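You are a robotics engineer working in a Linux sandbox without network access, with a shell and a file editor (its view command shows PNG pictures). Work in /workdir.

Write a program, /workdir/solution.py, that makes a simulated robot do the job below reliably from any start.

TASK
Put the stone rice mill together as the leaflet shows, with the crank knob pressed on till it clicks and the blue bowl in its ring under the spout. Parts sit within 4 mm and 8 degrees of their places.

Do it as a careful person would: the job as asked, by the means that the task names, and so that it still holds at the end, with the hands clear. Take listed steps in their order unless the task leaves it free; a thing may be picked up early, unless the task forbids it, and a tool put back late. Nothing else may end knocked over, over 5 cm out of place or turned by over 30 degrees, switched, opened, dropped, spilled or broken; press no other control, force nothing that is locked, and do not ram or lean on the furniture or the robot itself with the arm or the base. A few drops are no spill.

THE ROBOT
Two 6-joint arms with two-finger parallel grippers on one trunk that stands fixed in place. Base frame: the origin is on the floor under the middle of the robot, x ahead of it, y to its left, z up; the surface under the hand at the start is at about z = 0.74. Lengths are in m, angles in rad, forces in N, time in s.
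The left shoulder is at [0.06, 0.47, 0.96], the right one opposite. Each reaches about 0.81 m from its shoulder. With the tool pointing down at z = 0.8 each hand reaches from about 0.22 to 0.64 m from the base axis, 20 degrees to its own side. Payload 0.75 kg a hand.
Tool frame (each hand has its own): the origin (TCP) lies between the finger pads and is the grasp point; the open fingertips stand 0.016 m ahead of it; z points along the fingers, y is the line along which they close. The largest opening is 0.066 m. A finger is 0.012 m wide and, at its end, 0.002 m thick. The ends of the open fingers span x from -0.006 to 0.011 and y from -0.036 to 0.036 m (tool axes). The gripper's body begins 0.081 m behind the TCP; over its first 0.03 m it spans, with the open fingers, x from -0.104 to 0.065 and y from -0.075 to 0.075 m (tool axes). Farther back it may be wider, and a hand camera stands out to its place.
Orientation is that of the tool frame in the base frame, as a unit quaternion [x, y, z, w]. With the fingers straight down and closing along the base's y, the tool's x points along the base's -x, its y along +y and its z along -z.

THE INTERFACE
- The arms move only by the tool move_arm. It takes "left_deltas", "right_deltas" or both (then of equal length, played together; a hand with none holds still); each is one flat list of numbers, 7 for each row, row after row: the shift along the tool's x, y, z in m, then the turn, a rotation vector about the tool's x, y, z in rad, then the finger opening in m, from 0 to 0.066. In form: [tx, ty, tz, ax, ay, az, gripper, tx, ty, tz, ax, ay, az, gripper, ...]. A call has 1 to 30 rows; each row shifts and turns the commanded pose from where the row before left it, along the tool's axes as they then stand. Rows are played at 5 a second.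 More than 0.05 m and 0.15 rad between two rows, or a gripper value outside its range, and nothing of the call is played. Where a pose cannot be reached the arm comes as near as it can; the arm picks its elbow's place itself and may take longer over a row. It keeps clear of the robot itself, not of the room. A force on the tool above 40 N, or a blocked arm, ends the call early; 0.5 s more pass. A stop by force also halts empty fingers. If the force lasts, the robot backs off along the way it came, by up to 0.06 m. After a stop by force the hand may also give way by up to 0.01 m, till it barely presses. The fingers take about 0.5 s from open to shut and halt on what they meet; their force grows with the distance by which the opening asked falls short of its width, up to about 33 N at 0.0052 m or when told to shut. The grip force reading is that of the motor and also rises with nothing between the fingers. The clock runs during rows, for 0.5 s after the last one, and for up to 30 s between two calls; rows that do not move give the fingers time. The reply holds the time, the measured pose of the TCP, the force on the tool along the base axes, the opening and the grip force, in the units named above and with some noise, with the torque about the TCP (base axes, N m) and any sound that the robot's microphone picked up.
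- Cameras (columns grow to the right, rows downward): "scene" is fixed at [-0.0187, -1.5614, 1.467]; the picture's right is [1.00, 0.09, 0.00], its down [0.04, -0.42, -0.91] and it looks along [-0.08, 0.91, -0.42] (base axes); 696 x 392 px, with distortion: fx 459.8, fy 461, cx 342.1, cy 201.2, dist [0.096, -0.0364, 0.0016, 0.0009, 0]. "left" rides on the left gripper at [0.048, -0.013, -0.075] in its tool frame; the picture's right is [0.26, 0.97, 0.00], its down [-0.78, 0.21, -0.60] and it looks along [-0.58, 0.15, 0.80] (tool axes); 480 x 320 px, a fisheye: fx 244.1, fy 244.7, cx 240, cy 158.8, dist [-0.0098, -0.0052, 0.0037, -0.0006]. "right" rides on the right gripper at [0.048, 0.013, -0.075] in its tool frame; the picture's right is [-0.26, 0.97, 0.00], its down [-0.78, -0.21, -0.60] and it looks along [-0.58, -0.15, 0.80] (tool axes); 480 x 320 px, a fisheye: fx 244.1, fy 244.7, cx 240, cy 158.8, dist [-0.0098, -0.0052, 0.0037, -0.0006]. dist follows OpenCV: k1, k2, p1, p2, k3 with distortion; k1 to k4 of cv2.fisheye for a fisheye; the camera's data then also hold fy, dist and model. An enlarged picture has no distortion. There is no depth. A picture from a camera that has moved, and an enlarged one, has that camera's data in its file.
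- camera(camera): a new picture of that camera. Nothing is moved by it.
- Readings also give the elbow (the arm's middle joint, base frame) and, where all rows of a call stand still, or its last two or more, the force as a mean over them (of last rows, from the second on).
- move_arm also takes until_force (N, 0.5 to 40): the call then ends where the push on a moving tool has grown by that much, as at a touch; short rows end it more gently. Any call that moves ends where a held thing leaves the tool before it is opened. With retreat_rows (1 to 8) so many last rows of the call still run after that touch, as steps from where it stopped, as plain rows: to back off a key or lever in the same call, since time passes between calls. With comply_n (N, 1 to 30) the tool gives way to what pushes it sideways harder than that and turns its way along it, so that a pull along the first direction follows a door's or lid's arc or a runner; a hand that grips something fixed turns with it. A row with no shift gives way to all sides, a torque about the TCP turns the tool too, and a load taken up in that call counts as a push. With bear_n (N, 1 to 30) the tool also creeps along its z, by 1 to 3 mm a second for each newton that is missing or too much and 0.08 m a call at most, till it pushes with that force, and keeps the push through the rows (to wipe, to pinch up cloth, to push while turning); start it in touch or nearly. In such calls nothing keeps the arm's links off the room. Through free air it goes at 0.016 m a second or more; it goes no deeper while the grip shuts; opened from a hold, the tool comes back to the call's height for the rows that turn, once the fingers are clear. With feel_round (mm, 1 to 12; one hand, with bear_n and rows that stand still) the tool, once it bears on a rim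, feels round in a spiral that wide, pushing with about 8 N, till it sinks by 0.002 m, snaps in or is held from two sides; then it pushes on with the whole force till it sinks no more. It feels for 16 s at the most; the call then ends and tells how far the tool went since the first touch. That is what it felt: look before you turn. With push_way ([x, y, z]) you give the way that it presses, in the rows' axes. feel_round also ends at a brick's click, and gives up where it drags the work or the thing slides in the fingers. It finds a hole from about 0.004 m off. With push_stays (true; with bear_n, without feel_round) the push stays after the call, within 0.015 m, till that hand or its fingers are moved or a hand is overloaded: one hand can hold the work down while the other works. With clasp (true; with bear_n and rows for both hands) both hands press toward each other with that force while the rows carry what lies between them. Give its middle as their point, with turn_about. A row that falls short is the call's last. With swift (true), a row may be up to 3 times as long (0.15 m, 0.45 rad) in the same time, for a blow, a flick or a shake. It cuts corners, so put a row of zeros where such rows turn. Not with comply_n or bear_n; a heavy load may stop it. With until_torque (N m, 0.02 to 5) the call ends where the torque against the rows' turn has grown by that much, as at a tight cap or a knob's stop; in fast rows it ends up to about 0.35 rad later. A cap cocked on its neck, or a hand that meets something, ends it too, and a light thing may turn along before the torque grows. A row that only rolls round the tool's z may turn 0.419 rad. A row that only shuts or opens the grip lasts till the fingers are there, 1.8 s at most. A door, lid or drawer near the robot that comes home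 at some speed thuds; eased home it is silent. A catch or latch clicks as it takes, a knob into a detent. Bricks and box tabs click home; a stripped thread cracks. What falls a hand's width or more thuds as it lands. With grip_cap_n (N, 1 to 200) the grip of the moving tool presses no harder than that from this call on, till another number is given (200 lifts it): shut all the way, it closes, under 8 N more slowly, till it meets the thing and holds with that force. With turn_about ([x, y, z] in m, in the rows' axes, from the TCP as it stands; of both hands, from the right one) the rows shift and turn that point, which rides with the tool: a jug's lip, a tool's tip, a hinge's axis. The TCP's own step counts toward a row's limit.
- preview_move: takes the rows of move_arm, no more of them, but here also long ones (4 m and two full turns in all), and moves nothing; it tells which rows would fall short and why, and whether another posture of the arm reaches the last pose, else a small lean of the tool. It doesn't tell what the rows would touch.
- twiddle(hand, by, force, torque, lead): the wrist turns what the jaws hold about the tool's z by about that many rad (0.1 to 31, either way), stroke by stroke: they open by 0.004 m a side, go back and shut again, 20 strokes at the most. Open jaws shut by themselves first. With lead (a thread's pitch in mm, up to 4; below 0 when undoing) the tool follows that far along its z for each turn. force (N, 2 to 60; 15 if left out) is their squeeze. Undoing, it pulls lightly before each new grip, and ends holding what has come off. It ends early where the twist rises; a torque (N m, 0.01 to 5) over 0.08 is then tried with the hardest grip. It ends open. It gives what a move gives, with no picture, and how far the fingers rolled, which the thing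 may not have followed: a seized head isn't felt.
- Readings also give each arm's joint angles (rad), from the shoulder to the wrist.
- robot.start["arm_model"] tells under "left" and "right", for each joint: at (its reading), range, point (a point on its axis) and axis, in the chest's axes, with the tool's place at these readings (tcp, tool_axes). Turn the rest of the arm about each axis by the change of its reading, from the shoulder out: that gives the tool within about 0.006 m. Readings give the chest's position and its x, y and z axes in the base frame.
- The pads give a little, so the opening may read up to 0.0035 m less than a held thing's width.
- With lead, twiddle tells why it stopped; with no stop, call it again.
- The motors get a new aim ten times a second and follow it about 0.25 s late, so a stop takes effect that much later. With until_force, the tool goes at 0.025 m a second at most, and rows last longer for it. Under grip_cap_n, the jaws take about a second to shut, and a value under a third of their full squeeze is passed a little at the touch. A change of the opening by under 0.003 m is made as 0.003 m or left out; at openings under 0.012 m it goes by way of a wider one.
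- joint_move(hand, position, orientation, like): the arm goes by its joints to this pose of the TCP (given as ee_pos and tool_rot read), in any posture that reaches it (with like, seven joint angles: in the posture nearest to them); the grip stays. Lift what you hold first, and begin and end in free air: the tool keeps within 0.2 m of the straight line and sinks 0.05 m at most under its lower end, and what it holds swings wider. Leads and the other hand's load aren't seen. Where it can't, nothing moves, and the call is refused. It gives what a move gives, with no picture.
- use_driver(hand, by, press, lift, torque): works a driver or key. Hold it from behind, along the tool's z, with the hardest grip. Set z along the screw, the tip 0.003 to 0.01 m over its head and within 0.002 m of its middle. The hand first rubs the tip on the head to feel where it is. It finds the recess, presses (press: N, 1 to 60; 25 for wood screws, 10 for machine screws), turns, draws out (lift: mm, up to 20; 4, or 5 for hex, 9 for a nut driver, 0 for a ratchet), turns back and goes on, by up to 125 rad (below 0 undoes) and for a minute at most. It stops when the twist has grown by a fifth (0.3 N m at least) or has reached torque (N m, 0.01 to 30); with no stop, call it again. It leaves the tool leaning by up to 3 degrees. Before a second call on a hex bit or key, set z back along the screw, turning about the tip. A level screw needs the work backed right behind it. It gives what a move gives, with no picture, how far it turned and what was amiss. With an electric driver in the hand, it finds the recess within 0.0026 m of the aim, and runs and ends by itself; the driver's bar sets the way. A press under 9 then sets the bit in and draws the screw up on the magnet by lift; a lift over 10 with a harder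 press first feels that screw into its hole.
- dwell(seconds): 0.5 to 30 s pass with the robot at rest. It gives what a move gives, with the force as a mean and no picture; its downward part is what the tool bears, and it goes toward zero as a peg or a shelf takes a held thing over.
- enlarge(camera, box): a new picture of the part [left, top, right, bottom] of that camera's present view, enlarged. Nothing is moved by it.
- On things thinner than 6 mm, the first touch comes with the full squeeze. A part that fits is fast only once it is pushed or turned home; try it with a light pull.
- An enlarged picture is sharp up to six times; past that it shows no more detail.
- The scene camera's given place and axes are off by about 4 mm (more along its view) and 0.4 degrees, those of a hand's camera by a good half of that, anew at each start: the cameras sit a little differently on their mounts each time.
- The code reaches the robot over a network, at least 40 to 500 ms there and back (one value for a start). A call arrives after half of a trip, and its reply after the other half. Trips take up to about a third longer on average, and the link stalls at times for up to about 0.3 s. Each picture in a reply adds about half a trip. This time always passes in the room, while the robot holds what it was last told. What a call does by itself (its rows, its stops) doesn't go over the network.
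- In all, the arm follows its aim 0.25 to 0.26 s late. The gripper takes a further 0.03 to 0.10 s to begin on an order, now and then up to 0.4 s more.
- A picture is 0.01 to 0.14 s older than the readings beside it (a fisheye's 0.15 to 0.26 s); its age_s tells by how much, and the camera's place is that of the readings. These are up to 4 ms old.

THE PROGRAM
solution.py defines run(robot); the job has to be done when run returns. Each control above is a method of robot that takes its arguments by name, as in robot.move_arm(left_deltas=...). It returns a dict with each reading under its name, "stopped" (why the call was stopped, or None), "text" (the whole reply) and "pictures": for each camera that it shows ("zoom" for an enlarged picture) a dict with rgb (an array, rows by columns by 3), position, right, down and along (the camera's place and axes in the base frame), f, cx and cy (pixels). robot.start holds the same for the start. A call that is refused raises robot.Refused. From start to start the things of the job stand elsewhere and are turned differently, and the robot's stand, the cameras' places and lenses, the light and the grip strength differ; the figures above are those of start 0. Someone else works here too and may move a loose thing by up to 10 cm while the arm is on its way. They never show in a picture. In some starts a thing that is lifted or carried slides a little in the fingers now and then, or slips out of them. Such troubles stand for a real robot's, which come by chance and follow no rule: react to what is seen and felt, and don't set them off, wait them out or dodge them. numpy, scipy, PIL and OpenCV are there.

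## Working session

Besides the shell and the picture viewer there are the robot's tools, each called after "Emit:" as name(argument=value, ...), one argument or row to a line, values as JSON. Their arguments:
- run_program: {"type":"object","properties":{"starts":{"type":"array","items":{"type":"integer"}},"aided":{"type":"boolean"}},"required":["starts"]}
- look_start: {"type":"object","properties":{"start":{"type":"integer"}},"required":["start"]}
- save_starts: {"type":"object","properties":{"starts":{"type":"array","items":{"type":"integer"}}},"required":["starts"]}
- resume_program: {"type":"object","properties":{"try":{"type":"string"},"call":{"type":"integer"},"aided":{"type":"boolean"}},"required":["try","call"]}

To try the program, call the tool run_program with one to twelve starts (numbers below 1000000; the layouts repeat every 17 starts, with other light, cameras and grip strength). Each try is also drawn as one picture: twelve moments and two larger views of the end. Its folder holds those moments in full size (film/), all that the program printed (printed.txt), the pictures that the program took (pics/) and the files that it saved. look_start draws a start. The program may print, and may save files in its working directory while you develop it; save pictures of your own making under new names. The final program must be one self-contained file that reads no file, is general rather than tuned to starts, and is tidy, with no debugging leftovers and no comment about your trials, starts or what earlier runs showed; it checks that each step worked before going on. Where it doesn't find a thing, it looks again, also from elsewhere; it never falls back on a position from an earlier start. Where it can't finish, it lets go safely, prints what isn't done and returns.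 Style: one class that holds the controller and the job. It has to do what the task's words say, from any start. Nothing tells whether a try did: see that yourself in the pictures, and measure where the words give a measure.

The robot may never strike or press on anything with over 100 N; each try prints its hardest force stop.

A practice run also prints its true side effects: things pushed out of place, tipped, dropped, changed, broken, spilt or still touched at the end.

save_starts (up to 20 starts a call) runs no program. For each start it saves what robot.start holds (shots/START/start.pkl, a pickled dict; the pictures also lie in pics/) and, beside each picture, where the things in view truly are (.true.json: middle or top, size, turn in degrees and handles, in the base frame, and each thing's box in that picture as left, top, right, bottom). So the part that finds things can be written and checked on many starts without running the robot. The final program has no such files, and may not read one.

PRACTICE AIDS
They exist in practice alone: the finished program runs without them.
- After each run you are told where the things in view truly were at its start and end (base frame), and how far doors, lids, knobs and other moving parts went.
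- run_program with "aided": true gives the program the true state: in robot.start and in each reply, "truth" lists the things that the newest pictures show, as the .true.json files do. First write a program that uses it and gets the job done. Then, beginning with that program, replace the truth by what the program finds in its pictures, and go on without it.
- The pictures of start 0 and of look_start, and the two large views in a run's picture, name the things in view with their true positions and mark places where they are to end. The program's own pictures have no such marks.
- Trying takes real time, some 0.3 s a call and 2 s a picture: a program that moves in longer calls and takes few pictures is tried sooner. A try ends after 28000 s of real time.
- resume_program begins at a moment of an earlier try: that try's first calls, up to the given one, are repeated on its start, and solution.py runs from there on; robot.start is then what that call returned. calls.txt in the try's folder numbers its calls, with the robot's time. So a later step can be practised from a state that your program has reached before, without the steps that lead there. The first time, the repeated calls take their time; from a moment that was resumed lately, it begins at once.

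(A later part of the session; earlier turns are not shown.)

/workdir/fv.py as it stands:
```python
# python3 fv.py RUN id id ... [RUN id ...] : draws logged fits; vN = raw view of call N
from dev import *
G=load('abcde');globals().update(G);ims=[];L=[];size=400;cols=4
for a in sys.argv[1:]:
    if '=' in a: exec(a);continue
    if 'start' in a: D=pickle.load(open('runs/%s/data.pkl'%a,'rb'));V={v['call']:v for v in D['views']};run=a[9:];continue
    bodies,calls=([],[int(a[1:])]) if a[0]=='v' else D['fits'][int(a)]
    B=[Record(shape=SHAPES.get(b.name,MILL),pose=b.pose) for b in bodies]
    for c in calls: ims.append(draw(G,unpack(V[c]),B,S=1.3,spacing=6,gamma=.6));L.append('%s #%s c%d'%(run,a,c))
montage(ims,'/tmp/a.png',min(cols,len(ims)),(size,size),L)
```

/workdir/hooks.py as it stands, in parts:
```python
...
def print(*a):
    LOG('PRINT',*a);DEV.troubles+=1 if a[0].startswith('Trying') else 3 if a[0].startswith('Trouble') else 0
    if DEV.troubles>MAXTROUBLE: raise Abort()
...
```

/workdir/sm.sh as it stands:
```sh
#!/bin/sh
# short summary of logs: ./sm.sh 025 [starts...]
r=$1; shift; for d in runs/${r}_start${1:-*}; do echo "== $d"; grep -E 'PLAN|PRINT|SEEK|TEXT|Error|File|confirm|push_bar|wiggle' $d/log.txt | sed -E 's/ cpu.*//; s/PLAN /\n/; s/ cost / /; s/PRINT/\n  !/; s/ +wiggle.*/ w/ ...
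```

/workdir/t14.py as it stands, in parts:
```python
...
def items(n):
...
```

```bash
cd /workdir; cat hooks.py exp5.py; ./sm.sh 038 127 | cut -c1-220; ./sm.sh 038 111 | cut -c1-220
```

```text
# ======================= DEV HOOKS =======================
import pickle, time as _time, traceback, os
_log=open('log.txt','w')
def LOG(*a):
    with np.printoptions(precision=2,suppress=True,linewidth=200): _log.write(' '.join(map(str,a))+'\n');_log.flush()
def pack(v):
    d=dict(vars(v));d['image']=cv2.imencode('.jpg',np.clip(v.image-12+.5,0,255).astype(np.uint8),[cv2.IMWRITE_JPEG_QUALITY,97,cv2.IMWRITE_JPEG_SAMPLING_FACTOR,cv2.IMWRITE_JPEG_SAMPLING_FACTOR_444])[1];d['directions']={};d['colours']=None;return d
DEV=Record(views=[],calls=0,steps=[],depth=0,fits=[],m=None)
class Spy:
    def __init__(s,r): s.r=r;s.start=r.start;s.Refused=r.Refused
    def __getattr__(s,n):
        def call(**k):
            DEV.calls+=1
            out=getattr(s.r,n)(**k)
            if out.get('stopped'): LOG('  STOP',out['stopped'])
            for line in out.get('text','').split('\n'):
                if any(w in line.lower() for w in('sound','click','snap','thud','heard','short','cannot','could not')): LOG('  TEXT',line[:200])
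            if 'truth' in out: DEV.truth=out['truth']
            return out
        return call
def lite(b): return Record(name=getattr(b,'name','mill'),pose=b.pose,match=getattr(b,'match',0),seen=getattr(b,'seen',0))
def snapshot(m,tag):
    d={k:v for k,v in vars(m).items() if k not in('robot','lens','readings') and not callable(v)}
    d['parts']={n:{k:getattr(p,k) for k in('pose','score','in_hand','seated')} for n,p in m.parts.items()};d['held']={h:p and p.name for h,p in m.held.items()}
    for k in('table','mill','board','leaflet'): d[k]=d[k].pose
    d['lens']={h:{**{k:l[k] for k in('cx','cy','f')},'rgb':np.zeros((320,480,0))} for h,l in m.lens.items()};d['readings']={k:v for k,v in m.readings.items() if k not in('pictures','truth')}
    pickle.dump(d,open('state_%03d.pkl'%DEV.calls,'wb'));LOG('SNAP',DEV.calls,tag)
def restore(robot,d,calls):
    m=MillAssembler.__new__(MillAssembler);vars(m).update(d);m.robot=robot;DEV.calls=calls
    m.parts={p.name:p for p in leaflet_parts()}
    for n,p in m.parts.items(): vars(p).update(d['parts'][n])
    m.held={h:m.parts.get(n) for h,n in d['held'].items()}
    m.table=Record(shape=[block((150,1000),(-1000,1000),(-40,0))],pose=d['table']);m.mill=Record(shape=MILL,pose=d['mill'],round=False,seated=True);m.board=Record(shape=BOARD,pose=d['board']);m.leaflet=Record(shape=LEAFLET,pose=d['leaflet'])
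    return m
def trace(name,before=None,after=None):
    f=getattr(MillAssembler,name)
    def g(m,*a,**k):
        if before: before(m,*a,**k)
        t=_time.process_time()
        try: r=f(m,*a,**k)
        except RuntimeError as e:
            if not hasattr(e,'told'): e.told=1;LOG('  RAISE',name,e)
            raise
        DEV.cpu=_time.process_time()-t
        if after: after(m,r,*a,**k)
        return r
    setattr(MillAssembler,name,g)
def pstr(p): return '%s %.2f %s t%.0f y%.0f'%(p.name,p.score,(middle_of(p)*1e3).round(1),np.arccos(np.clip(p.pose[2,2],-1,1))/DEG,heading(p.pose[:3,2 if abs(p.pose[2,2])<.7 else 0])/DEG) if p.pose is not None else p.name+' none'
def tstr(T): return '%.0f%s'%(np.arccos(-T[2,2])/DEG,'^' if T[2,0]>.02 else '')
def a_look(m,v,*a): v.call=DEV.calls;DEV.views.append(pack(v))
def a_step(m,r,h,w,adv=0,*a,**k):
    e=m.miss(h,w)
    DEV.steps.append(dict(call=DEV.calls,hand=h,want=w,tool=m.tool(h),aim=m.aimed(h),t=m.readings['time'],force=m.readings[h+'_ft_force'],held=m.held[h] and m.held[h].name))
    R=spin(Z,-heading(origin(w)-SHOULDER[h]));g=gap(m.tool(h),m.aimed(h))
    LOG('    s%d err'%DEV.calls,(rotate(R,e[3:])*1e3).round(1),(rotate(R,e[:3])/DEG).round(1),'aim',(rotate(R,g[3:])*1e3).round(1),'F',rotate(R,np.array(m.readings[h+'_ft_force'])).round(0))
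_fit=fit
def fit(loose,views,*a,**k):
    _fit(loose,views,*a,**k);DEV.fit=([lite(b) for b,_ in loose],[v.call for v in views if hasattr(v,'call')])
def b_load(m,h,*a): DEV.ih=m.held[h].in_hand
def a_load(m,r,h,views,*tg):
    p=m.held[h];DEV.fits.append(([lite(b) for b in(p,*r)],[v.call for v in views]));g=gap(DEV.ih,p.in_hand)
    LOG('  load#%d c%d %s %.2f slid'%(len(DEV.fits)-1,DEV.calls,p.name,p.match),(g[3:]*1e3).round(1),(g[:3]/DEG).round(1),'tilt %.1f'%(np.arccos(min(1,p.pose[2,2]))/DEG),*[x for t in r for x in('| tgt %.2f/%d'%(t.match,t.seen),((apply(t.pose,p.mouth)-apply(t.source.pose,p.mouth))*1e3).round(1),'rel',((origin(p.pose)-apply(t.pose,p.mouth))*1e3).round(1))],'cpu %.1f'%DEV.cpu)
def a_refresh(m,r,h,p): DEV.fits.append(([lite(p)],[DEV.views[-1]['call']]));LOG('  refresh#%d'%(len(DEV.fits)-1),pstr(p),'cpu %.1f'%DEV.cpu)
_identify=identify
def identify(part,view,*a):
    t=_time.process_time();b=_identify(part,view,*a)
    if b.score>0: DEV.fits.append(([lite(b)],[view.call]));LOG('    identify#%d'%(len(DEV.fits)-1),pstr(b),'cpu %.1f'%(_time.process_time()-t))
    return b
trace('look',None,a_look);trace('steer',None,a_step);trace('sight_load',b_load,a_load);trace('refresh',None,a_refresh)
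trace('calibrate',None,lambda m,r:LOG('calibrated',DEV.calls,origin(m.mill.pose)*1e3,heading(m.mill.pose[:3,0])/DEG,'cpu %.0f'%DEV.cpu))
trace('find_board',None,lambda m,r:LOG('board',DEV.calls,origin(m.board.pose)*1e3,heading(m.board.pose[:3,0])/DEG,'cpu %.0f'%DEV.cpu))
trace('scan',lambda m,h,t,s:LOG('  scan',DEV.calls,h,t));trace('survey',lambda m:DEV.__setattr__('sc',[p for p in m.parts.values() if p.score<1]),lambda m,r:DEV.sc and LOG('surveyed',DEV.calls,'cpu %.0f'%DEV.cpu,*['\n   '+pstr(p) for p in DEV.sc]))
trace('review',lambda m:snapshot(m,''));trace('seek',lambda m,p:LOG('  SEEK',p.name,middle_of(p)));trace('plan',None,lambda m,r,p:LOG('PLAN',p.name,r.take.hand,'cost %.1f'%r.cost,tstr(r.take.tool),'drag' if r.place.dragged else 'seat' if r.place.seat else origin(r.place.poses[0]),'t=%.0f cpu %.1f'%(m.readings['time'],DEV.cpu)))
trace('set_fingers',None,lambda m,r,h,o:LOG('  fingers',DEV.calls,'%.1f -> %.1f  %.0fN'%(o*1e3,m.width(h)*1e3,m.readings[h+'_finger_force'])))
trace('press',lambda m,*a:LOG('    press'),lambda m,r,*a:LOG('  pressed c%d to %.1f'%(DEV.calls,r*1e3)));trace('wiggle',lambda m,h,r:LOG('  wiggle %.1f'%(r*1e3)))
trace('approach',None,lambda m,r,h,g,*a,**k:LOG('  approached c%d'%DEV.calls,(m.miss(h,g)[3:]*1e3).round(1)))
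trace('insert',lambda m,h,o,l:DEV.__setattr__('hand',h) or LOG(' insert',DEV.calls,tstr(o.tool),joints(h,o.tool)));trace('set_down',lambda m,h,o:LOG(' set_down',DEV.calls,tstr(o.tool)))
trace('watch',None,lambda m,r,h,t,*a:LOG('  watch',len(r),'%.2f'%norm(origin(m.camera_on(other(h),m.tool(other(h))))-t)))
for n in('travel','check_grip','sight_seat','pick'): trace(n)
def dump(): pickle.dump(dict(views=DEV.views,steps=DEV.steps,fits=DEV.fits),open('data.pkl','wb'))

def fake_survey(m):
    T={};exec(open('/workdir/truth_dev.py').read(),T);tr={t['name']:t for t in T['TRUTH'][int(os.getcwd().split('start')[-1].split('/')[0])%17]}
    N={'peg':'pivot peg','bush':'bronze bush','stone':'top stone','pin':'crank pin','grip':'crank grip','knob':'crank knob','hopper':'rice hopper','bowl':'small blue bowl'}
    t=tr['mill base'];G=m.mill.pose@inverse(shift([*t['centre'][:2],0.752])@spin(Z,t['yaw']*DEG)@shift([-0.0575,0,0]))
    b=tr['mill board'];board=Record(shape=BOARD,pose=shift([*b['centre'][:2],.752])@spin(Z,b['yaw']*DEG));m.board.pose=m.leaflet.pose=G@board.pose
    for n,p in m.parts.items():
        t=tr[N[n]];tilt=t['tilt'] if t['tilt']>5 else 0;rest=min(p.rests,key=lambda r:abs(np.arccos(r[2,2])/DEG-tilt))
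        c=np.array(t['centre']);c[2]=.752 if supported(c*[1,1,0]+.752*Z,[board]) else .74
        if n=='hopper' and tilt: t=dict(t,yaw=-90)
        p.pose=G@shift(c)@spin(Z,(t['yaw']-90*(tilt>0))*DEG)@rest@shift([-0.0175*(n=='stone'),0,0]);p.score=1.0

trace('travel',None,lambda m,r,h,g:m.held[h] and LOG('  carried c%d'%DEV.calls,(gap(m.tool(h),g)[3:]*1e3).round(1),joints(h,m.tool(h))))
trace('push_bar',lambda m,a:LOG(' push_bar c%d %.1f'%(DEV.calls,a/DEG)),lambda m,r,a:LOG('  pushed'))
def a_stone(m,r,h,x): DEV.fits.append(DEV.fit);LOG('  stone#%d c%d left %.1f match %.2f'%(len(DEV.fits)-1,DEV.calls,r/DEG,DEV.fit[0][0].match))
trace('sight_stone',None,a_stone)

def a_play(m,r,h,poses,*a):
    if m.load[h]<0: LOG('  bear c%d %.0f N z %.1f'%(DEV.calls,m.load[h],m.tool(h)[2,3]*1e3),(origin(m.tool(h))[:2]*1e3).round(1),np.array(m.readings[h+'_ft_force']),m.clicked)
trace('play',None,a_play)
trace('rise',lambda m,h,z:DEV.__setattr__('z0',m.tool(h)[2,3]),lambda m,r,h,z:LOG('    rose %.0f of %.0f'%((m.tool(h)[2,3]-DEV.z0)*1e3,z*1e3)))

class Abort(Exception): pass
DEV.troubles=0
def print(*a):
    LOG('PRINT',*a);DEV.troubles+=1 if a[0].startswith('Trying') else 3 if a[0].startswith('Trouble') else 0
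    if DEV.troubles>MAXTROUBLE: raise Abort()
MAXTROUBLE=8
def a_confirm(m,r,p,h): DEV.fits.append(DEV.fit);b,par=DEV.fit[0];LOG('  confirm#%d %s %.2f/%d %.2f'%(len(DEV.fits)-1,p.name,b.match,b.seen,par.match),((origin(b.pose)-origin(m.seat_pose(p,par)))*1e3).round(1),p.seated)
trace('confirm',None,a_confirm)
_settle=settle
def settle(body,views,others,reach):
    _settle(body,views,others,reach)
    if reach==8*MM: DEV.fits.append(DEV.fit);LOG('    review#%d'%(len(DEV.fits)-1),pstr(body))

_bp=best_poke
def best_poke(*a):
    h,t=_bp(*a);LOG('  poke',h,(apply(t,[.002,0,FINGER_TIP])*1e3).round(),t[:3,2].round(2));return h,t

FAKE=0
def run(robot):
    if os.path.exists('/workdir/resume.txt'):
        path,calls=open('/workdir/resume.txt').read().split();d=pickle.load(open('/workdir/runs/%s/state_%03d.pkl'%(path,int(calls)),'rb'))
        m=restore(Spy(robot),d,int(calls));m.readings=dict(robot.start);m.calibrate=m.find_board=lambda:0
        if m.parts['pin'].seated: ts=m.turn_stone;m.turn_stone=lambda t:t>1.5*DEG and ts(t)
    else:
        m=MillAssembler(Spy(robot))
        if FAKE: m.find_board=lambda:fake_survey(m)
    try: m.run()
    except Exception: LOG(traceback.format_exc()[-700:])
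    dump();snapshot(m,'end')
== runs/038_start127
peg right 2.4 15 seat t=148 w w ok#14 0.85/125 0.77 [-0.1 0.1 -0. ] True
bush right 2.4 15 seat t=241 w ok#25 0.88/222 0.84 [ 0.1 0.3 -0.1] True
stone left 6.2 25 [0.36 0.08 0.75] t=318
stone right 3.6 30 seat t=405 ok#43 0.81/279 0.84 [-1.1 0.5 0.1] True push c306 -50.0 push c347 -19.9
pin right 2.8 40 seat t=601 w ok#61 0.83/177 0.80 [ 0.3 0.7 -2.3] True
grip right 3.3 45 seat t=688 w w w
 ! Trying again: the grip did not go in. w w w
 ! Trying again: the grip did not go in. w w w
 ! Trying again: the grip did not go in. w w w
 ! Trying again: the grip did not go in.
 ! Trouble: the grip could not be brought to its place.
grip right 3.3 45 seat t=912 w w w
 ! Trying again: the grip did not go in. w w w
 ! Trying again: the grip did not go in. File "solution.py", line 1980, in run File "solution.py", line 1842, in run File "solution.py", line 1821, in persist File "solution.py", line 1792, in assemble File "solution.py"
== runs/038_start111
peg right 6.5 35^ seat t=151 SEEK peg [ 0.39 -0.27 0.75]
peg right 6.2 35^ seat t=183 w w ok#36 0.88/113 0.74 [ 0.2 0.1 -0. ] True
bush right 14.0 40^ [ 0.41 -0.2 0.77] t=271
bush right 4.3 5 [0.35 0. 0.75] t=290
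bush left 2.0 5 seat t=350 w ok#59 0.86/234 0.82 [ 0.1 -0.3 -0.3] True
stone left 1.6 5 seat t=432 ok#68 0.82/294 0.84 [ 1.8 -1.1 -0.1] True
pin right 2.5 10 [0.35 0. 0.75] t=521
pin left 1.2 0 seat t=583 ok#82 0.85/180 0.73 [-0.1 0.1 -1.6] True
grip left 1.2 5 seat t=664 w ok#90 0.90/186 0.86 [ 0.5 -0.1 -0.6] True
knob left 2.0 0 seat t=751 ok#97 0.85/242 0.83 [ 0.7 0.1 -0.5] True heard: snap
hopper right 4.4 35 [0.34 0.14 0.75] t=870
hopper left 1.8 15 seat t=923 ok#108 0.87/349 0.81 [ 1.1 -0.8 0.7] True
bowl left 4.3 37 seat t=993 w
 ! Trying again: the left arm was stopped: stopped in row 8 (left hand): the force on the tool passed its limit at 40 N 
 ! Trying again: the left arm has no clear way.
 ! Trying again: the left arm was stopped: stopped in row 6 (left hand): the force on the tool passed its limit at 40 N 
 ! Trying again: the left arm was stopped: stopped in row 4 (left hand): the force on the tool passed its limit at 40 N 
 ! Trouble: there is no free spot for the bowl. SEEK bowl [0.67 0.15 0.82] ok#118 0.90/165 0.77 [8.3 8.8 3.9] False
bowl left 6.2 44 seat t=1090
 ! Trying again: the left arm has no clear way.
 ! Trying again: the left arm was stopped: stopped in row 2 (left hand): the force on the tool passed its limit at 40 N  File "solution.py", line 1980, in run File "solution.py", line 1842, in run File "solution.py", lin
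```

```bash
cd /workdir; sed -n '/PLAN grip/,$p' runs/038_start127/log.txt | cut -c1-170 | head -150
```

```text
PLAN grip right cost 3.3 45 seat t=688 cpu 1.6
  refresh#66 grip 1.00 [353.2 -31.3 779.7] t0 y-15 cpu 0.2
    s456 err [  3.8   2.9 -36.2] [-0.2 -0.4  0. ] aim [9.  4.  9.1] F [-11.  -3.   3.]
    s457 err [  0.6   0.8 -28.5] [-0.3  0.2  0. ] aim [8.5 3.9 7.6] F [-11.  -3.   5.]
    s458 err [ -0.9   1.  -20.1] [ 0.1 -0.  -0.3] aim [7.4 4.8 7. ] F [-11.  -4.   3.]
    s459 err [ -0.3  -0.8 -12. ] [ 0.3  0.1 -0.3] aim [7.4 3.7 7.4] F [-12.  -3.   5.]
    s460 err [-0.8 -1.2 -8.6] [0.1 0.1 0. ] aim [6.7 2.8 7.3] F [-11.  -3.   5.]
    s461 err [-1.6 -1.4 -8.4] [ 0.1  0.3 -0. ] aim [5.4 1.7 5.7] F [-7. -2.  5.]
    s462 err [-0.9 -1.5 -5.8] [-0.   0.1 -0.1] aim [4.9 0.6 6.5] F [-12.  -3.   3.]
    s463 err [-1.3 -1.  -5. ] [-0.1  0.1  0. ] aim [3.9 0.1 5.8] F [-4. -1.  4.]
    s464 err [-1.9 -0.8 -4.5] [-0.2  0.4  0. ] aim [ 2.5 -0.4  4.8] F [1. 1. 4.]
    s465 err [-1.3 -0.1 -3. ] [-0.3  0.2  0.1] aim [ 1.8 -0.2  4.8] F [-4. -1.  3.]
    s466 err [ 0.   1.  -0.8] [ 0.1 -0.1  0.1] aim [2.2 0.8 5.5] F [-5. -2.  4.]
    s467 err [ 0.3  1.  -0.5] [ 0.1 -0.2  0.3] aim [2.5 1.6 4.3] F [-3. -1.  4.]
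  approached c467 [-0.7  0.8 -0.5]
  fingers 468 0.0 -> 25.5  32N
    rose 35 of 30
 insert 469 45 [ 0.75  0.64  1.11  0.02  0.6  -0.03]
  carried c470 [0.3 0.9 7.2] [ 0.75  0.65  0.77  0.02  0.95 -0.03]
  watch 2 0.24
  load#67 c474 grip 0.89 slid [ 0.1 -0.2  0.8] [-0.1 -0.3  0.1] tilt 1.2 | tgt 0.50/81 [-1.9 -0.   1.9] rel [ 1.4 -0.7 25.3] cpu 0.2
    s475 err [-1.4  2.9 -0.9] [ 0.1 -1.4  0.1] aim [-1.1  2.7 19.3] F [17.  0.  4.]
    s476 err [-0.6  0.7  5.5] [-0.2 -1.8 -0.2] aim [-1.5  2.6 24.3] F [23. -0.  5.]
  approached c476 [-0.9  0.1  5.5]
  load#68 c479 grip 0.90 slid [-0.1  0.2 -0.3] [-0.1  0.1  0.1] tilt 1.9 | tgt 0.55/97 [-2.2  0.2  2.7] rel [0.8 0.3 7.8] cpu 0.2
    s480 err [ 0.2  0.1 -1.6] [-0.2 -1.9 -0.2] aim [-1.4  2.4 29.4] F [27. -0.  4.]
    s481 err [-0.7  0.2  0.3] [-0.  -1.4 -0.2] aim [-2.   2.7 29.8] F [27. -0.  4.]
  approached c481 [-0.7 -0.3  0.3]
    press
    s482 err [ -1.5   0.2 -61.5] [ 0.1 -1.1 -0.2] aim [-2.4  2.6 27.5] F [27. -1.  4.]
    s483 err [ -1.4   0.3 -61.4] [ 0.1 -0.9 -0.2] aim [-2.   2.6 23.5] F [23. -0.  5.]
  pressed c483 to 61.4
  wiggle 2.0
    press
    s485 err [ -1.1  -1.2 -61.4] [ 0.  -0.4 -0.3] aim [-1.3  1.2 19.5] F [19. -0.  5.]
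    s486 err [ -2.3  -0.8 -61.1] [ 0.   0.1 -0.2] aim [-2.   1.6 15.8] F [20.  0.  8.]
  pressed c486 to 61.1
  wiggle 3.0
    press
    s488 err [ -0.6  -0.4 -61.9] [ 0.   0.1 -0.8] aim [-0.2  2.  11. ] F [6. 0. 5.]
  pressed c488 to 61.9
  wiggle 4.0
    press
    s490 err [ -2.4  -0.1 -60.7] [ 0.2  0.7 -0.8] aim [-1.6  2.2  8.2] F [18.  1. 10.]
  pressed c490 to 60.7
  load#69 c493 grip 0.90 slid [-0.9 -0.2  0.6] [ 0.3 -2.2 -0.3] tilt 3.0 | tgt 0.59/81 [-0.8  1.2  1.6] rel [ 1.   1.5 -2.1] cpu 0.3
  RAISE insert the grip did not go in
  load#70 c494 grip 0.89 slid [ 0.6 -0.4  0.2] [ 0.3  0.2 -0.3] tilt 2.9 cpu 0.1
PRINT Trying again: the grip did not go in.
    rose 91 of 94
 insert 495 45 [ 0.75  0.64  1.11  0.02  0.6  -0.03]
  carried c496 [-0.6  2.9  8.1] [ 0.75  0.69  0.69  0.02  1.04 -0.03]
  watch 2 0.24
  load#71 c500 grip 0.88 slid [-0.4  0.4  0.2] [-0.3 -0.3  0.3] tilt 1.1 | tgt 0.49/83 [-1.3  0.8  1.1] rel [ 1.3 -3.5 26.4] cpu 0.2
    s501 err [-0.   2.3 -7. ] [-0.2 -1.   0.1] aim [ 0.8  3.8 14.7] F [11. -1.  6.]
    s502 err [-1.   0.8 -6.9] [-0.2 -0.7 -0.2] aim [-0.1  4.1 13.2] F [9. 1. 5.]
    s503 err [-1.1 -0.5  5.2] [-0.1 -1.3 -0.4] aim [-1.4  3.3 23.8] F [22. -0.  6.]
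  approached c503 [-0.5 -1.1  5.2]
  load#72 c506 grip 0.88 slid [-0.1  0.  -0.2] [ 0.  0. -0.] tilt 1.4 | tgt 0.54/100 [-2.2  0.2  2.7] rel [1.  2.  6.6] cpu 0.2
    s507 err [-1.5 -0.5 -0.2] [-0.1 -1.8 -0.1] aim [-2.4  2.9 30.1] F [29.  1.  5.]
  approached c507 [-0.8 -1.3 -0.2]
    press
    s508 err [ -1.9  -0.2 -61.5] [ 0.  -1.7 -0.2] aim [-2.5  3.1 28.3] F [29. -0.  6.]
    s509 err [ -1.5  -0.2 -61.3] [-0.  -1.3 -0.1] aim [-1.8  3.  24.4] F [27.  1.  8.]
  pressed c509 to 61.3
  wiggle 2.0
    press
    s511 err [ -1.6  -2.4 -61.4] [-0.1 -0.7 -0.3] aim [-1.3  0.9 20.3] F [23. -1.  8.]
    s512 err [ -1.9  -2.1 -61.3] [-0.1 -0.3 -0.3] aim [-1.3  1.2 16.4] F [22.  0.  9.]
  pressed c512 to 61.3
  wiggle 3.0
    press
    s514 err [ -1.2  -1.  -61.3] [-0.  -0.2 -0.3] aim [-0.4  2.3 12.4] F [13.  0.  8.]
  pressed c514 to 61.3
  wiggle 4.0
    press
    s516 err [ -2.4  -0.3 -61. ] [-0.1  0.5 -0.2] aim [-1.1  3.1  8.6] F [19.  0. 10.]
  pressed c516 to 61.0
  load#73 c519 grip 0.90 slid [-0.3  0.   0. ] [ 0.1 -0.9 -0.1] tilt 1.4 | tgt 0.53/85 [-1.   0.4  2.1] rel [ 0.5  2.2 -2.4] cpu 0.2
  RAISE insert the grip did not go in
  load#74 c520 grip 0.88 slid [ 0.5 -0.5  0.2] [ 0.2 -0.  -0.2] tilt 1.4 cpu 0.1
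PRINT Trying again: the grip did not go in.
    rose 92 of 94
 insert 521 45 [ 0.75  0.64  1.11  0.02  0.6  -0.03]
  carried c522 [-0.8  1.8  3.3] [ 0.75  0.73  0.6   0.03  1.1  -0.03]
  watch 2 0.24
  load#75 c526 grip 0.88 slid [-0.3  0.3  0.2] [-0.2 -0.1  0.2] tilt 1.0 | tgt 0.50/76 [-1.8  0.2 -0.1] rel [ 2.3 -1.8 30.7] cpu 0.2
    s527 err [-1.1  3.8 -0.3] [-0.1 -1.9  0.2] aim [-1.4  4.8 20.1] F [19. -1.  5.]
  approached c527 [-3.4  2.  -0.3]
  load#76 c530 grip 0.89 slid [ 0.1  0.2 -0.1] [ 0.  0. -0.] tilt 2.1 | tgt 0.50/106 [-1.6  0.3  0.5] rel [ 2.5 -1.9  9.9] cpu 0.2
    s531 err [-0.6  1.  -0.8] [-0.  -2.4 -0.3] aim [-2.2  4.6 30.8] F [31.  1.  6.]
    s532 err [-0.5 -0.5 -0.1] [-0.2 -2.  -0.6] aim [-2.3  3.9 30. ] F [14.  1.  0.]
  approached c532 [-0.  -0.7 -0.1]
    press
    s533 err [ -0.8  -0.8 -63.6] [-0.3 -1.7 -0.7] aim [-2.2  3.7 26. ] F [29.  0.  7.]
  pressed c533 to 63.6
  wiggle 2.0
    press
    s535 err [ -0.1  -2.2 -63.5] [-0.2 -1.3 -0.9] aim [-1.1  2.2 22. ] F [26.  1.  8.]
    s536 err [  0.1  -2.1 -63.4] [-0.3 -0.9 -0.9] aim [-0.6  2.3 18.1] F [24.  0.  9.]
  pressed c536 to 63.4
  wiggle 3.0
    press
    s538 err [ -1.   -1.8 -63.4] [-0.2 -0.4 -0.9] aim [-1.2  2.7 14.1] F [22.  0.  9.]
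  pressed c538 to 63.4
  wiggle 4.0
    press
    s540 err [ -1.9  -1.8 -63.2] [-0.1 -0.  -0.8] aim [-1.7  2.6 10.3] F [19. -0. 11.]
  pressed c540 to 63.2
  load#77 c543 grip 0.89 slid [-0.6 -0.   0.4] [ 0.1 -1.2 -0.1] tilt 1.2 | tgt 0.60/87 [-2.5 -0.4  1.2] rel [ 1.   4.  -1.5] cpu 0.2
  RAISE insert the grip did not go in
  load#78 c544 grip 0.88 slid [ 0.5 -0.4 -0. ] [ 0.2  0.1 -0.1] tilt 1.1 cpu 0.1
PRINT Trying again: the grip did not go in.
    rose 92 of 94
 insert 545 45 [ 0.75  0.64  1.11  0.02  0.6  -0.03]
  carried c546 [0.6 0.5 3. ] [ 0.75  0.77  0.52  0.03  1.17 -0.03]
  watch 2 0.24
  load#79 c550 grip 0.88 slid [-0.4  0.2  0.1] [-0.2 -0.1  0.2] tilt 1.1 | tgt 0.47/77 [-2.1 -0.   0.9] rel [ 0.9 -0.6 30.4] cpu 0.2
    s551 err [-1.3  1.7  3.2] [-0.3 -2.2  0.3] aim [-1.4  1.9 22.8] F [24.  0.  7.]
  approached c551 [-2.1  0.3  3.2]
  load#80 c554 grip 0.88 slid [0.2 0.2 0.1] [ 0.  0. -0.] tilt 2.3 | tgt 0.55/107 [-2.4 -0.5  3.7] rel [2.2 0.4 7.9] cpu 0.2
    s555 err [-1.5  1.5  1.3] [-0.1 -2.6 -0.3] aim [-2.7  3.  30.7] F [31.  0.  7.]
  approached c555 [-2.1  0.1  1.3]
    press
    s556 err [ -0.8   1.7 -60.5] [ 0.1 -2.2 -0.2] aim [-1.6  3.1 28.4] F [31.  0.  7.]
    s557 err [ -1.6   1.8 -60.5] [ 0.1 -2.  -0.4] aim [-2.   3.1 24.4] F [29.  0.  8.]
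  pressed c557 to 60.5
  wiggle 2.0
    press
    s559 err [ -0.9   1.1 -62.3] [ 0.2 -1.6 -0.5] aim [-1.1  2.4 18.6] F [15. -0.  5.]
    s560 err [ -2.8   1.2 -60.1] [ 0.3 -1.2 -0.4] aim [-2.6  2.4 16.7] F [25.  0.  8.]
    s561 err [ -2.2   1.2 -60.2] [ 0.2 -0.7 -0.4] aim [-1.6  2.5 12.6] F [23. -0. 10.]
  pressed c561 to 60.2
  wiggle 3.0
    press
    s563 err [ -3.    1.5 -60.1] [ 0.2 -0.1 -0.4] aim [-2.   2.7  8.6] F [20. -1. 12.]
    s564 err [ -2.8   1.5 -60.1] [ 0.2  0.2 -0.4] aim [-1.6  2.8  4.7] F [18. -0. 12.]
  pressed c564 to 60.1
  wiggle 4.0
    press
    s566 err [ -3.6   0.6 -59.6] [ 0.1  0.7 -0.7] aim [-2.   1.9  1.1] F [17. -0. 13.]
    s567 err [ -3.7   0.7 -59.5] [ 0.1  1.1 -0.6] aim [-1.9  2.1 -2.8] F [16.  1. 15.]
  pressed c567 to 59.5
  load#81 c570 grip 0.89 slid [-0.9  0.1  0.1] [ 0.1 -1.6 -0.1] tilt 2.7 | tgt 0.51/90 [-3.  -0.4  3.2] rel [ 4.2  2.5 -3.7] cpu 0.2
  RAISE insert the grip did not go in
  load#82 c571 grip 0.90 slid [ 0.5 -0.6  0.2] [ 0.2 -0.  -0.2] tilt 2.7 cpu 0.1
PRINT Trying again: the grip did not go in.
    rose 82 of 84
 set_down 574 39
  carried c575 [-0.3  3.8  1.8] [ 1.15  0.86  1.14 -0.43  0.55  0.67]
```

```bash
cd /workdir; export OMP_NUM_THREADS=1; python3 fv.py size=380 cols=4 038_start127 65 66 67 68
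```

```text
(no output)
```

View /tmp/a.png

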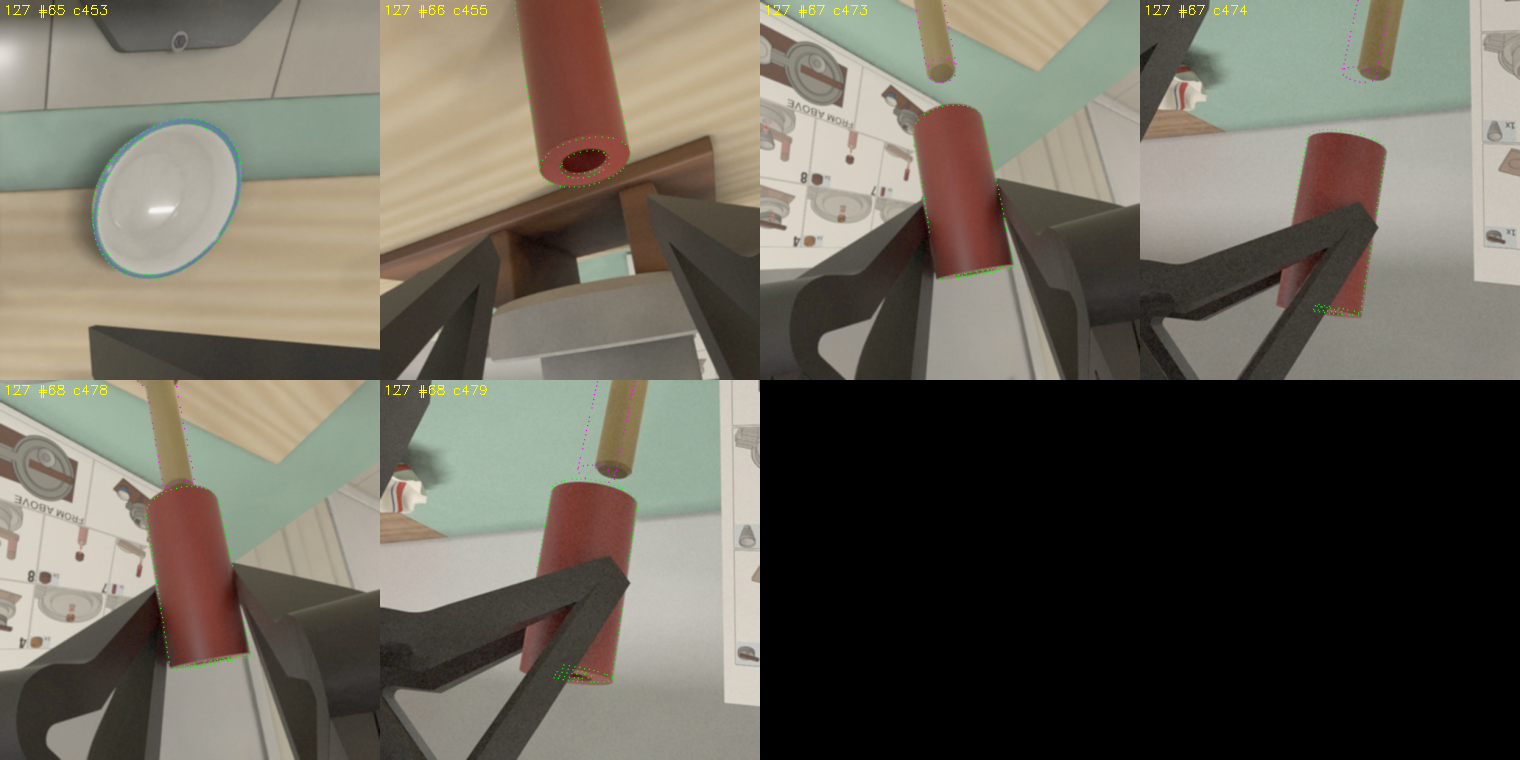

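```bash
cd /workdir; export OMP_NUM_THREADS=1; grep -h 'tgt' runs/03[458]_start*/log.txt | awk '{for(i=1;i<=NF;i++) if($i=="tgt") {split($(i+1),a,"/"); print $3, a[1], a[2]}}' | python3 -c "
import sys,collections,numpy as np
d=collections.defaultdict(list)
for l in sys.stdin:
    n,m,s=l.split();d[n].append((float(m),int(s)))
for n,v in d.items():
    v=np.array(v);print(n,len(v),np.percentile(v[:,0],[0,2,5,10,25,50,90]).round(2),np.percentile(v[:,1],[0,5,50]))
"; grep 'tgt 0\.[0-6]' runs/03[458]_start*/log.txt | grep -v start127 | cut -c1-200 | sed 's/log.txt://; s/slid.*tilt/tilt/' | head -60; sed -n '/PLAN pin/,/PLAN grip/p' runs/038_start127/log.txt | grep -v '^    s' | cut -c1-190
```

```text
peg 84 [0.69 0.7  0.71 0.72 0.74 0.78 0.81] [660.  724.9 839. ]
bush 81 [0.6  0.69 0.75 0.81 0.84 0.86 0.89] [44. 47. 98.]
stone 81 [0.67 0.68 0.69 0.7  0.72 0.77 0.84] [239. 277. 371.]
pin 81 [0.64 0.68 0.71 0.73 0.78 0.81 0.86] [131. 229. 282.]
grip 108 [0.39 0.42 0.47 0.49 0.55 0.79 0.88] [ 57.    78.05 102.  ]
knob 81 [0.26 0.38 0.6  0.68 0.77 0.81 0.86] [ 2. 12. 53.]
hopper 72 [0.66 0.69 0.7  0.71 0.73 0.76 0.79] [219.  261.6 327.5]
bowl 110 [0.68 0.71 0.72 0.73 0.76 0.78 0.83] [247.   341.45 558.5 ]
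runs/034_start11/  load#96 c650 pin 0.81 tilt 0.3 | tgt 0.65/378 [-0.1 -0.2  0.5] rel [  0.3   0.8 -21.9] cpu 0.4
runs/034_start11/  load#140 c990 bowl 0.78 tilt 0.1 | tgt 0.68/728 [ 1.   0.8 -0.8] rel [-0.2  0.1 14.5] cpu 0.4
runs/034_start14/  load#79 c657 knob 0.91 tilt 1.0 | tgt 0.68/73 [ 1.  -1.2 -0.1] rel [-2.5  2.6 26.9] cpu 0.2
runs/034_start14/  load#80 c665 knob 0.90 tilt 0.4 | tgt 0.67/76 [ 1.5 -1.6  1.1] rel [-0.2 -1.3 12.7] cpu 0.2
runs/034_start14/  load#81 c674 knob 0.89 tilt 1.0 | tgt 0.60/20 [ 0.7 -2.3  1.4] rel [ 1.9  0.5 -8.3] cpu 0.2
runs/034_start4/  load#27 c182 peg 0.82 tilt 1.5 | tgt 0.69/733 [0.4 0.9 0.5] rel [  0.1   0.6 -24.1] cpu 0.4
runs/034_start4/  load#56 c358 stone 0.74 tilt 0.5 | tgt 0.68/430 [ 1.1 -0.2 -0.3] rel [  1.1  -0.9 -18. ] cpu 1.3
runs/034_start4/  load#80 c548 grip 0.83 tilt 1.5 | tgt 0.68/91 [-1.9  0.8  1.1] rel [  2.6  -1.7 -65.2] cpu 0.3
runs/034_start4/  load#90 c610 knob 0.84 tilt 0.8 | tgt 0.42/2 [ 0.6 -0.5 -0.4] rel [ 0.8 -0.3 -7.1] cpu 0.2
runs/035_start102/  load#61 c446 grip 0.90 tilt 0.6 | tgt 0.69/119 [ 3.   0.1 -0.9] rel [  0.    0.  -64.8] cpu 0.3
runs/035_start104/  load#37 c321 stone 0.73 tilt 0.8 | tgt 0.67/389 [-0.1  0.9  0.9] rel [ -1.    0.5 -18. ] cpu 1.3
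runs/035_start108/  load#47 c268 bush 0.84 tilt 0.6 | tgt 0.60/63 [ 2.6  0.6 -0.8] rel [ -1.7  -1.  -21.1] cpu 0.2
runs/035_start112/  load#38 c271 stone 0.74 tilt 0.8 | tgt 0.69/334 [-0.6  0.4  0.5] rel [  1.5  -0.8 -18.1] cpu 1.1
runs/035_start114/  load#64 c579 grip 0.85 tilt 1.2 | tgt 0.53/83 [1.  0.2 1.1] rel [-3.5  2.  28.1] cpu 0.3
runs/035_start114/  load#65 c585 grip 0.85 tilt 0.8 | tgt 0.50/93 [0.1 0.5 1.6] rel [ 1.2 -1.3 13.4] cpu 0.2
runs/035_start114/  load#66 c621 grip 0.89 tilt 0.5 | tgt 0.64/128 [ 1.5  0.2 -0.7] rel [ -0.3   0.1 -64.5] cpu 0.3
runs/035_start115/  load#66 c517 grip 0.86 tilt 0.3 | tgt 0.68/120 [-0.1  1.5 -0.8] rel [  1.8  -0.2 -64.9] cpu 0.3
runs/035_start117/  load#94 c666 knob 0.87 tilt 0.3 | tgt 0.68/46 [-2.8 -1.4 -3.9] rel [ 0.6  0.3 17.1] cpu 0.2
runs/035_start118/  load#78 c526 grip 0.87 tilt 1.5 | tgt 0.59/93 [ 0.7 -0.9  1.4] rel [-2.   2.2 28.4] cpu 0.2
runs/035_start118/  load#86 c595 knob 0.87 tilt 2.2 | tgt 0.59/62 [ 0.  -1.1  1.4] rel [-1.7  3.1 28.5] cpu 0.3
runs/035_start118/  load#88 c614 knob 0.87 tilt 0.2 | tgt 0.33/9 [ 1.6 -2.3  1.3] rel [ 0.6  0.3 -8.2] cpu 0.1
runs/038_start110/  load#69 c490 grip 0.86 tilt 1.5 | tgt 0.42/85 [-0.9 -0.7  2.9] rel [-0.6 -1.5 25.4] cpu 0.2
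runs/038_start110/  load#70 c496 grip 0.86 tilt 1.5 | tgt 0.43/103 [-1.1 -0.5  3.2] rel [ 0.3  0.2 10.3] cpu 0.2
runs/038_start110/  load#71 c509 grip 0.87 tilt 3.4 | tgt 0.48/86 [-0.1 -0.4  2.6] rel [ 0.4  2.8 -2.6] cpu 0.2
runs/038_start110/  load#73 c516 grip 0.85 tilt 1.1 | tgt 0.39/81 [-0.9 -0.4  0.3] rel [ 0.4 -2.4 29.1] cpu 0.1
runs/038_start110/  load#74 c526 grip 0.87 tilt 0.5 | tgt 0.42/107 [-1.  -0.3  0.5] rel [-1.3  1.  12.3] cpu 0.2
runs/038_start110/  load#75 c540 grip 0.88 tilt 6.3 | tgt 0.51/92 [0.4 0.5 1.2] rel [ 2.2  1.6 -1.4] cpu 0.2
runs/038_start110/  load#77 c547 grip 0.85 tilt 1.1 | tgt 0.44/94 [-0.2  0.1  0.4] rel [-1.5 -1.3 27.1] cpu 0.2
runs/038_start110/  load#78 c552 grip 0.85 tilt 2.4 | tgt 0.51/105 [-0.4  0.2  2.5] rel [1.6 0.7 3.5] cpu 0.2
runs/038_start110/  load#79 c587 grip 0.85 tilt 0.5 | tgt 0.66/116 [-2.4 -2.5 -0. ] rel [  4.1   3.6 -65.3] cpu 0.2
runs/038_start110/  load#88 c640 grip 0.86 tilt 1.2 | tgt 0.47/88 [-0.9 -0.2  2.4] rel [ 1.3 -0.7 25.9] cpu 0.2
runs/038_start110/  load#89 c646 grip 0.87 tilt 1.7 | tgt 0.52/105 [-1.4 -0.3  2.5] rel [1.1 0.1 7.1] cpu 0.3
runs/038_start110/  load#90 c660 grip 0.89 tilt 1.1 | tgt 0.55/87 [-0.1  0.4  1.9] rel [-0.8  1.3 -1.6] cpu 0.2
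runs/038_start110/  load#92 c667 grip 0.85 tilt 1.1 | tgt 0.49/90 [-0.6 -0.   2.4] rel [ 0.1 -2.2 24.4] cpu 0.2
runs/038_start110/  load#93 c673 grip 0.88 tilt 0.9 | tgt 0.48/102 [0.6 1.1 0.8] rel [-1.8 -0.1 14.9] cpu 0.2
runs/038_start110/  load#100 c739 knob 0.91 tilt 1.5 | tgt 0.64/59 [ 1.8  1.6 -0.3] rel [-1.8 -1.4 29.6] cpu 0.2
runs/038_start110/  load#102 c762 knob 0.91 tilt 0.2 | tgt 0.26/14 [ 2.6  2.6 -1. ] rel [-0.6  0.5 -5.9] cpu 0.3
runs/038_start111/  load#96 c587 knob 0.86 tilt 0.8 | tgt 0.68/19 [ 2.2 -0.7 -0.6] rel [-1.   0.4 -6.6] cpu 0.3
runs/038_start123/  load#90 c609 knob 0.90 tilt 1.1 | tgt 0.64/12 [ 1.6 -0.3  0.5] rel [ 0.  -0.6 -7.7] cpu 0.3
runs/038_start124/  load#83 c583 grip 0.90 tilt 0.1 | tgt 0.66/121 [ 0.5 -0.7 -0.3] rel [  0.2   0.1 -65.8] cpu 0.3
runs/038_start129/  load#31 c258 stone 0.77 tilt 0.4 | tgt 0.69/359 [-0.2  0.6  0.5] rel [  1.4   0.2 -17.8] cpu 0.5
runs/038_start129/  load#66 c503 knob 0.88 tilt 0.5 | tgt 0.69/67 [ 0.6 -1.5  0.8] rel [ 0.7 -0.8 11.3] cpu 0.3
runs/038_start130/  load#102 c532 pin 0.83 tilt 0.6 | tgt 0.64/410 [0.3 1.2 0.9] rel [  0.4   0.4 -22.4] cpu 0.3
runs/038_start130/  load#111 c604 grip 0.89 tilt 0.2 | tgt 0.64/117 [ 0.9  1.3 -0.2] rel [  0.4  -0.2 -64.6] cpu 0.2
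runs/038_start130/  load#129 c732 hopper 0.83 tilt 0.2 | tgt 0.66/359 [-0.3  1.1 -0.2] rel [-0.  -0.9 13.6] cpu 0.4
runs/038_start130/  load#135 c800 bowl 0.80 tilt 0.4 | tgt 0.68/739 [-1.7  1.5 -0.2] rel [-1.5  1.4 12.7] cpu 0.5
runs/038_start134/  load#36 c248 bush 0.82 tilt 0.3 | tgt 0.68/46 [-0.1  0.9 -0.7] rel [  0.1  -1.8 -20.6] cpu 0.2
runs/038_start134/  load#45 c319 stone 0.76 tilt 0.4 | tgt 0.68/449 [-0.6  0.4  0.5] rel [  0.4   0.8 -18.5] cpu 0.5
runs/038_start134/  load#85 c739 hopper 0.82 tilt 0.4 | tgt 0.68/389 [-2.9 -0.9  0.1] rel [ 1.2  0.7 13.9] cpu 0.3
PLAN pin right cost 2.8 40 seat t=601 cpu 0.0
  refresh#57 pin 1.00 [ 327.2 -367.6  797.7] t0 y-75 cpu 0.2
  approached c403 [1.2 1.7 0.2]
  fingers 404 0.0 -> 10.7  32N
    rose 37 of 30
 insert 405 40 [ 0.75  0.7   1.01  0.02  0.73 -0.03]
  carried c406 [2.  1.6 7.3] [ 0.75  0.7   0.85  0.02  0.91 -0.03]
  watch 2 0.24
  load#58 c410 pin 0.76 slid [-0.1  1.   1.5] [-1.5 -0.4  1.3] tilt 2.2 | tgt 0.83/232 [ 2.3  2.  -0.9] rel [-4.5 -2.8 27.5] cpu 0.3
  approached c414 [0.  1.  0.2]
  load#59 c417 pin 0.79 slid [-0.1 -0.1  0.1] [ 0.1 -0.  -0.1] tilt 0.5 | tgt 0.84/268 [ 2.1  1.9 -0.7] rel [-0.2 -0.4 13.6] cpu 0.3
  approached c421 [1.  0.3 1.6]
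    press
  pressed c427 to 9.8
  wiggle 2.0
    press
  pressed c437 to -1.4
  load#60 c440 pin 0.77 slid [ 0.8 -1.2 -0.2] [ 0.7  0.7 -0.6] tilt 0.9 | tgt 0.78/338 [ 3.8  1.7 -1.4] rel [ -0.2   0.1 -21.2] cpu 0.3
  fingers 441 35.8 -> 35.5  0N
    rose 68 of 69
  confirm#61 pin 0.83/177 0.80 [ 0.3  0.7 -2.3] True
SNAP 444 
  fingers 449 66.0 -> 65.5  0N
    review#62 grip 0.90 [354.6 -30.8 781.3] t0 y0
    review#63 knob 0.75 [351.8 216.4 763.7] t0 y0
    review#64 hopper 0.66 [ 640.2 -490.3  786.5] t0 y0
    review#65 bowl 0.93 [ 323.9 -271.6  773.3] t0 y0
PLAN grip right cost 3.3 45 seat t=688 cpu 1.6
```

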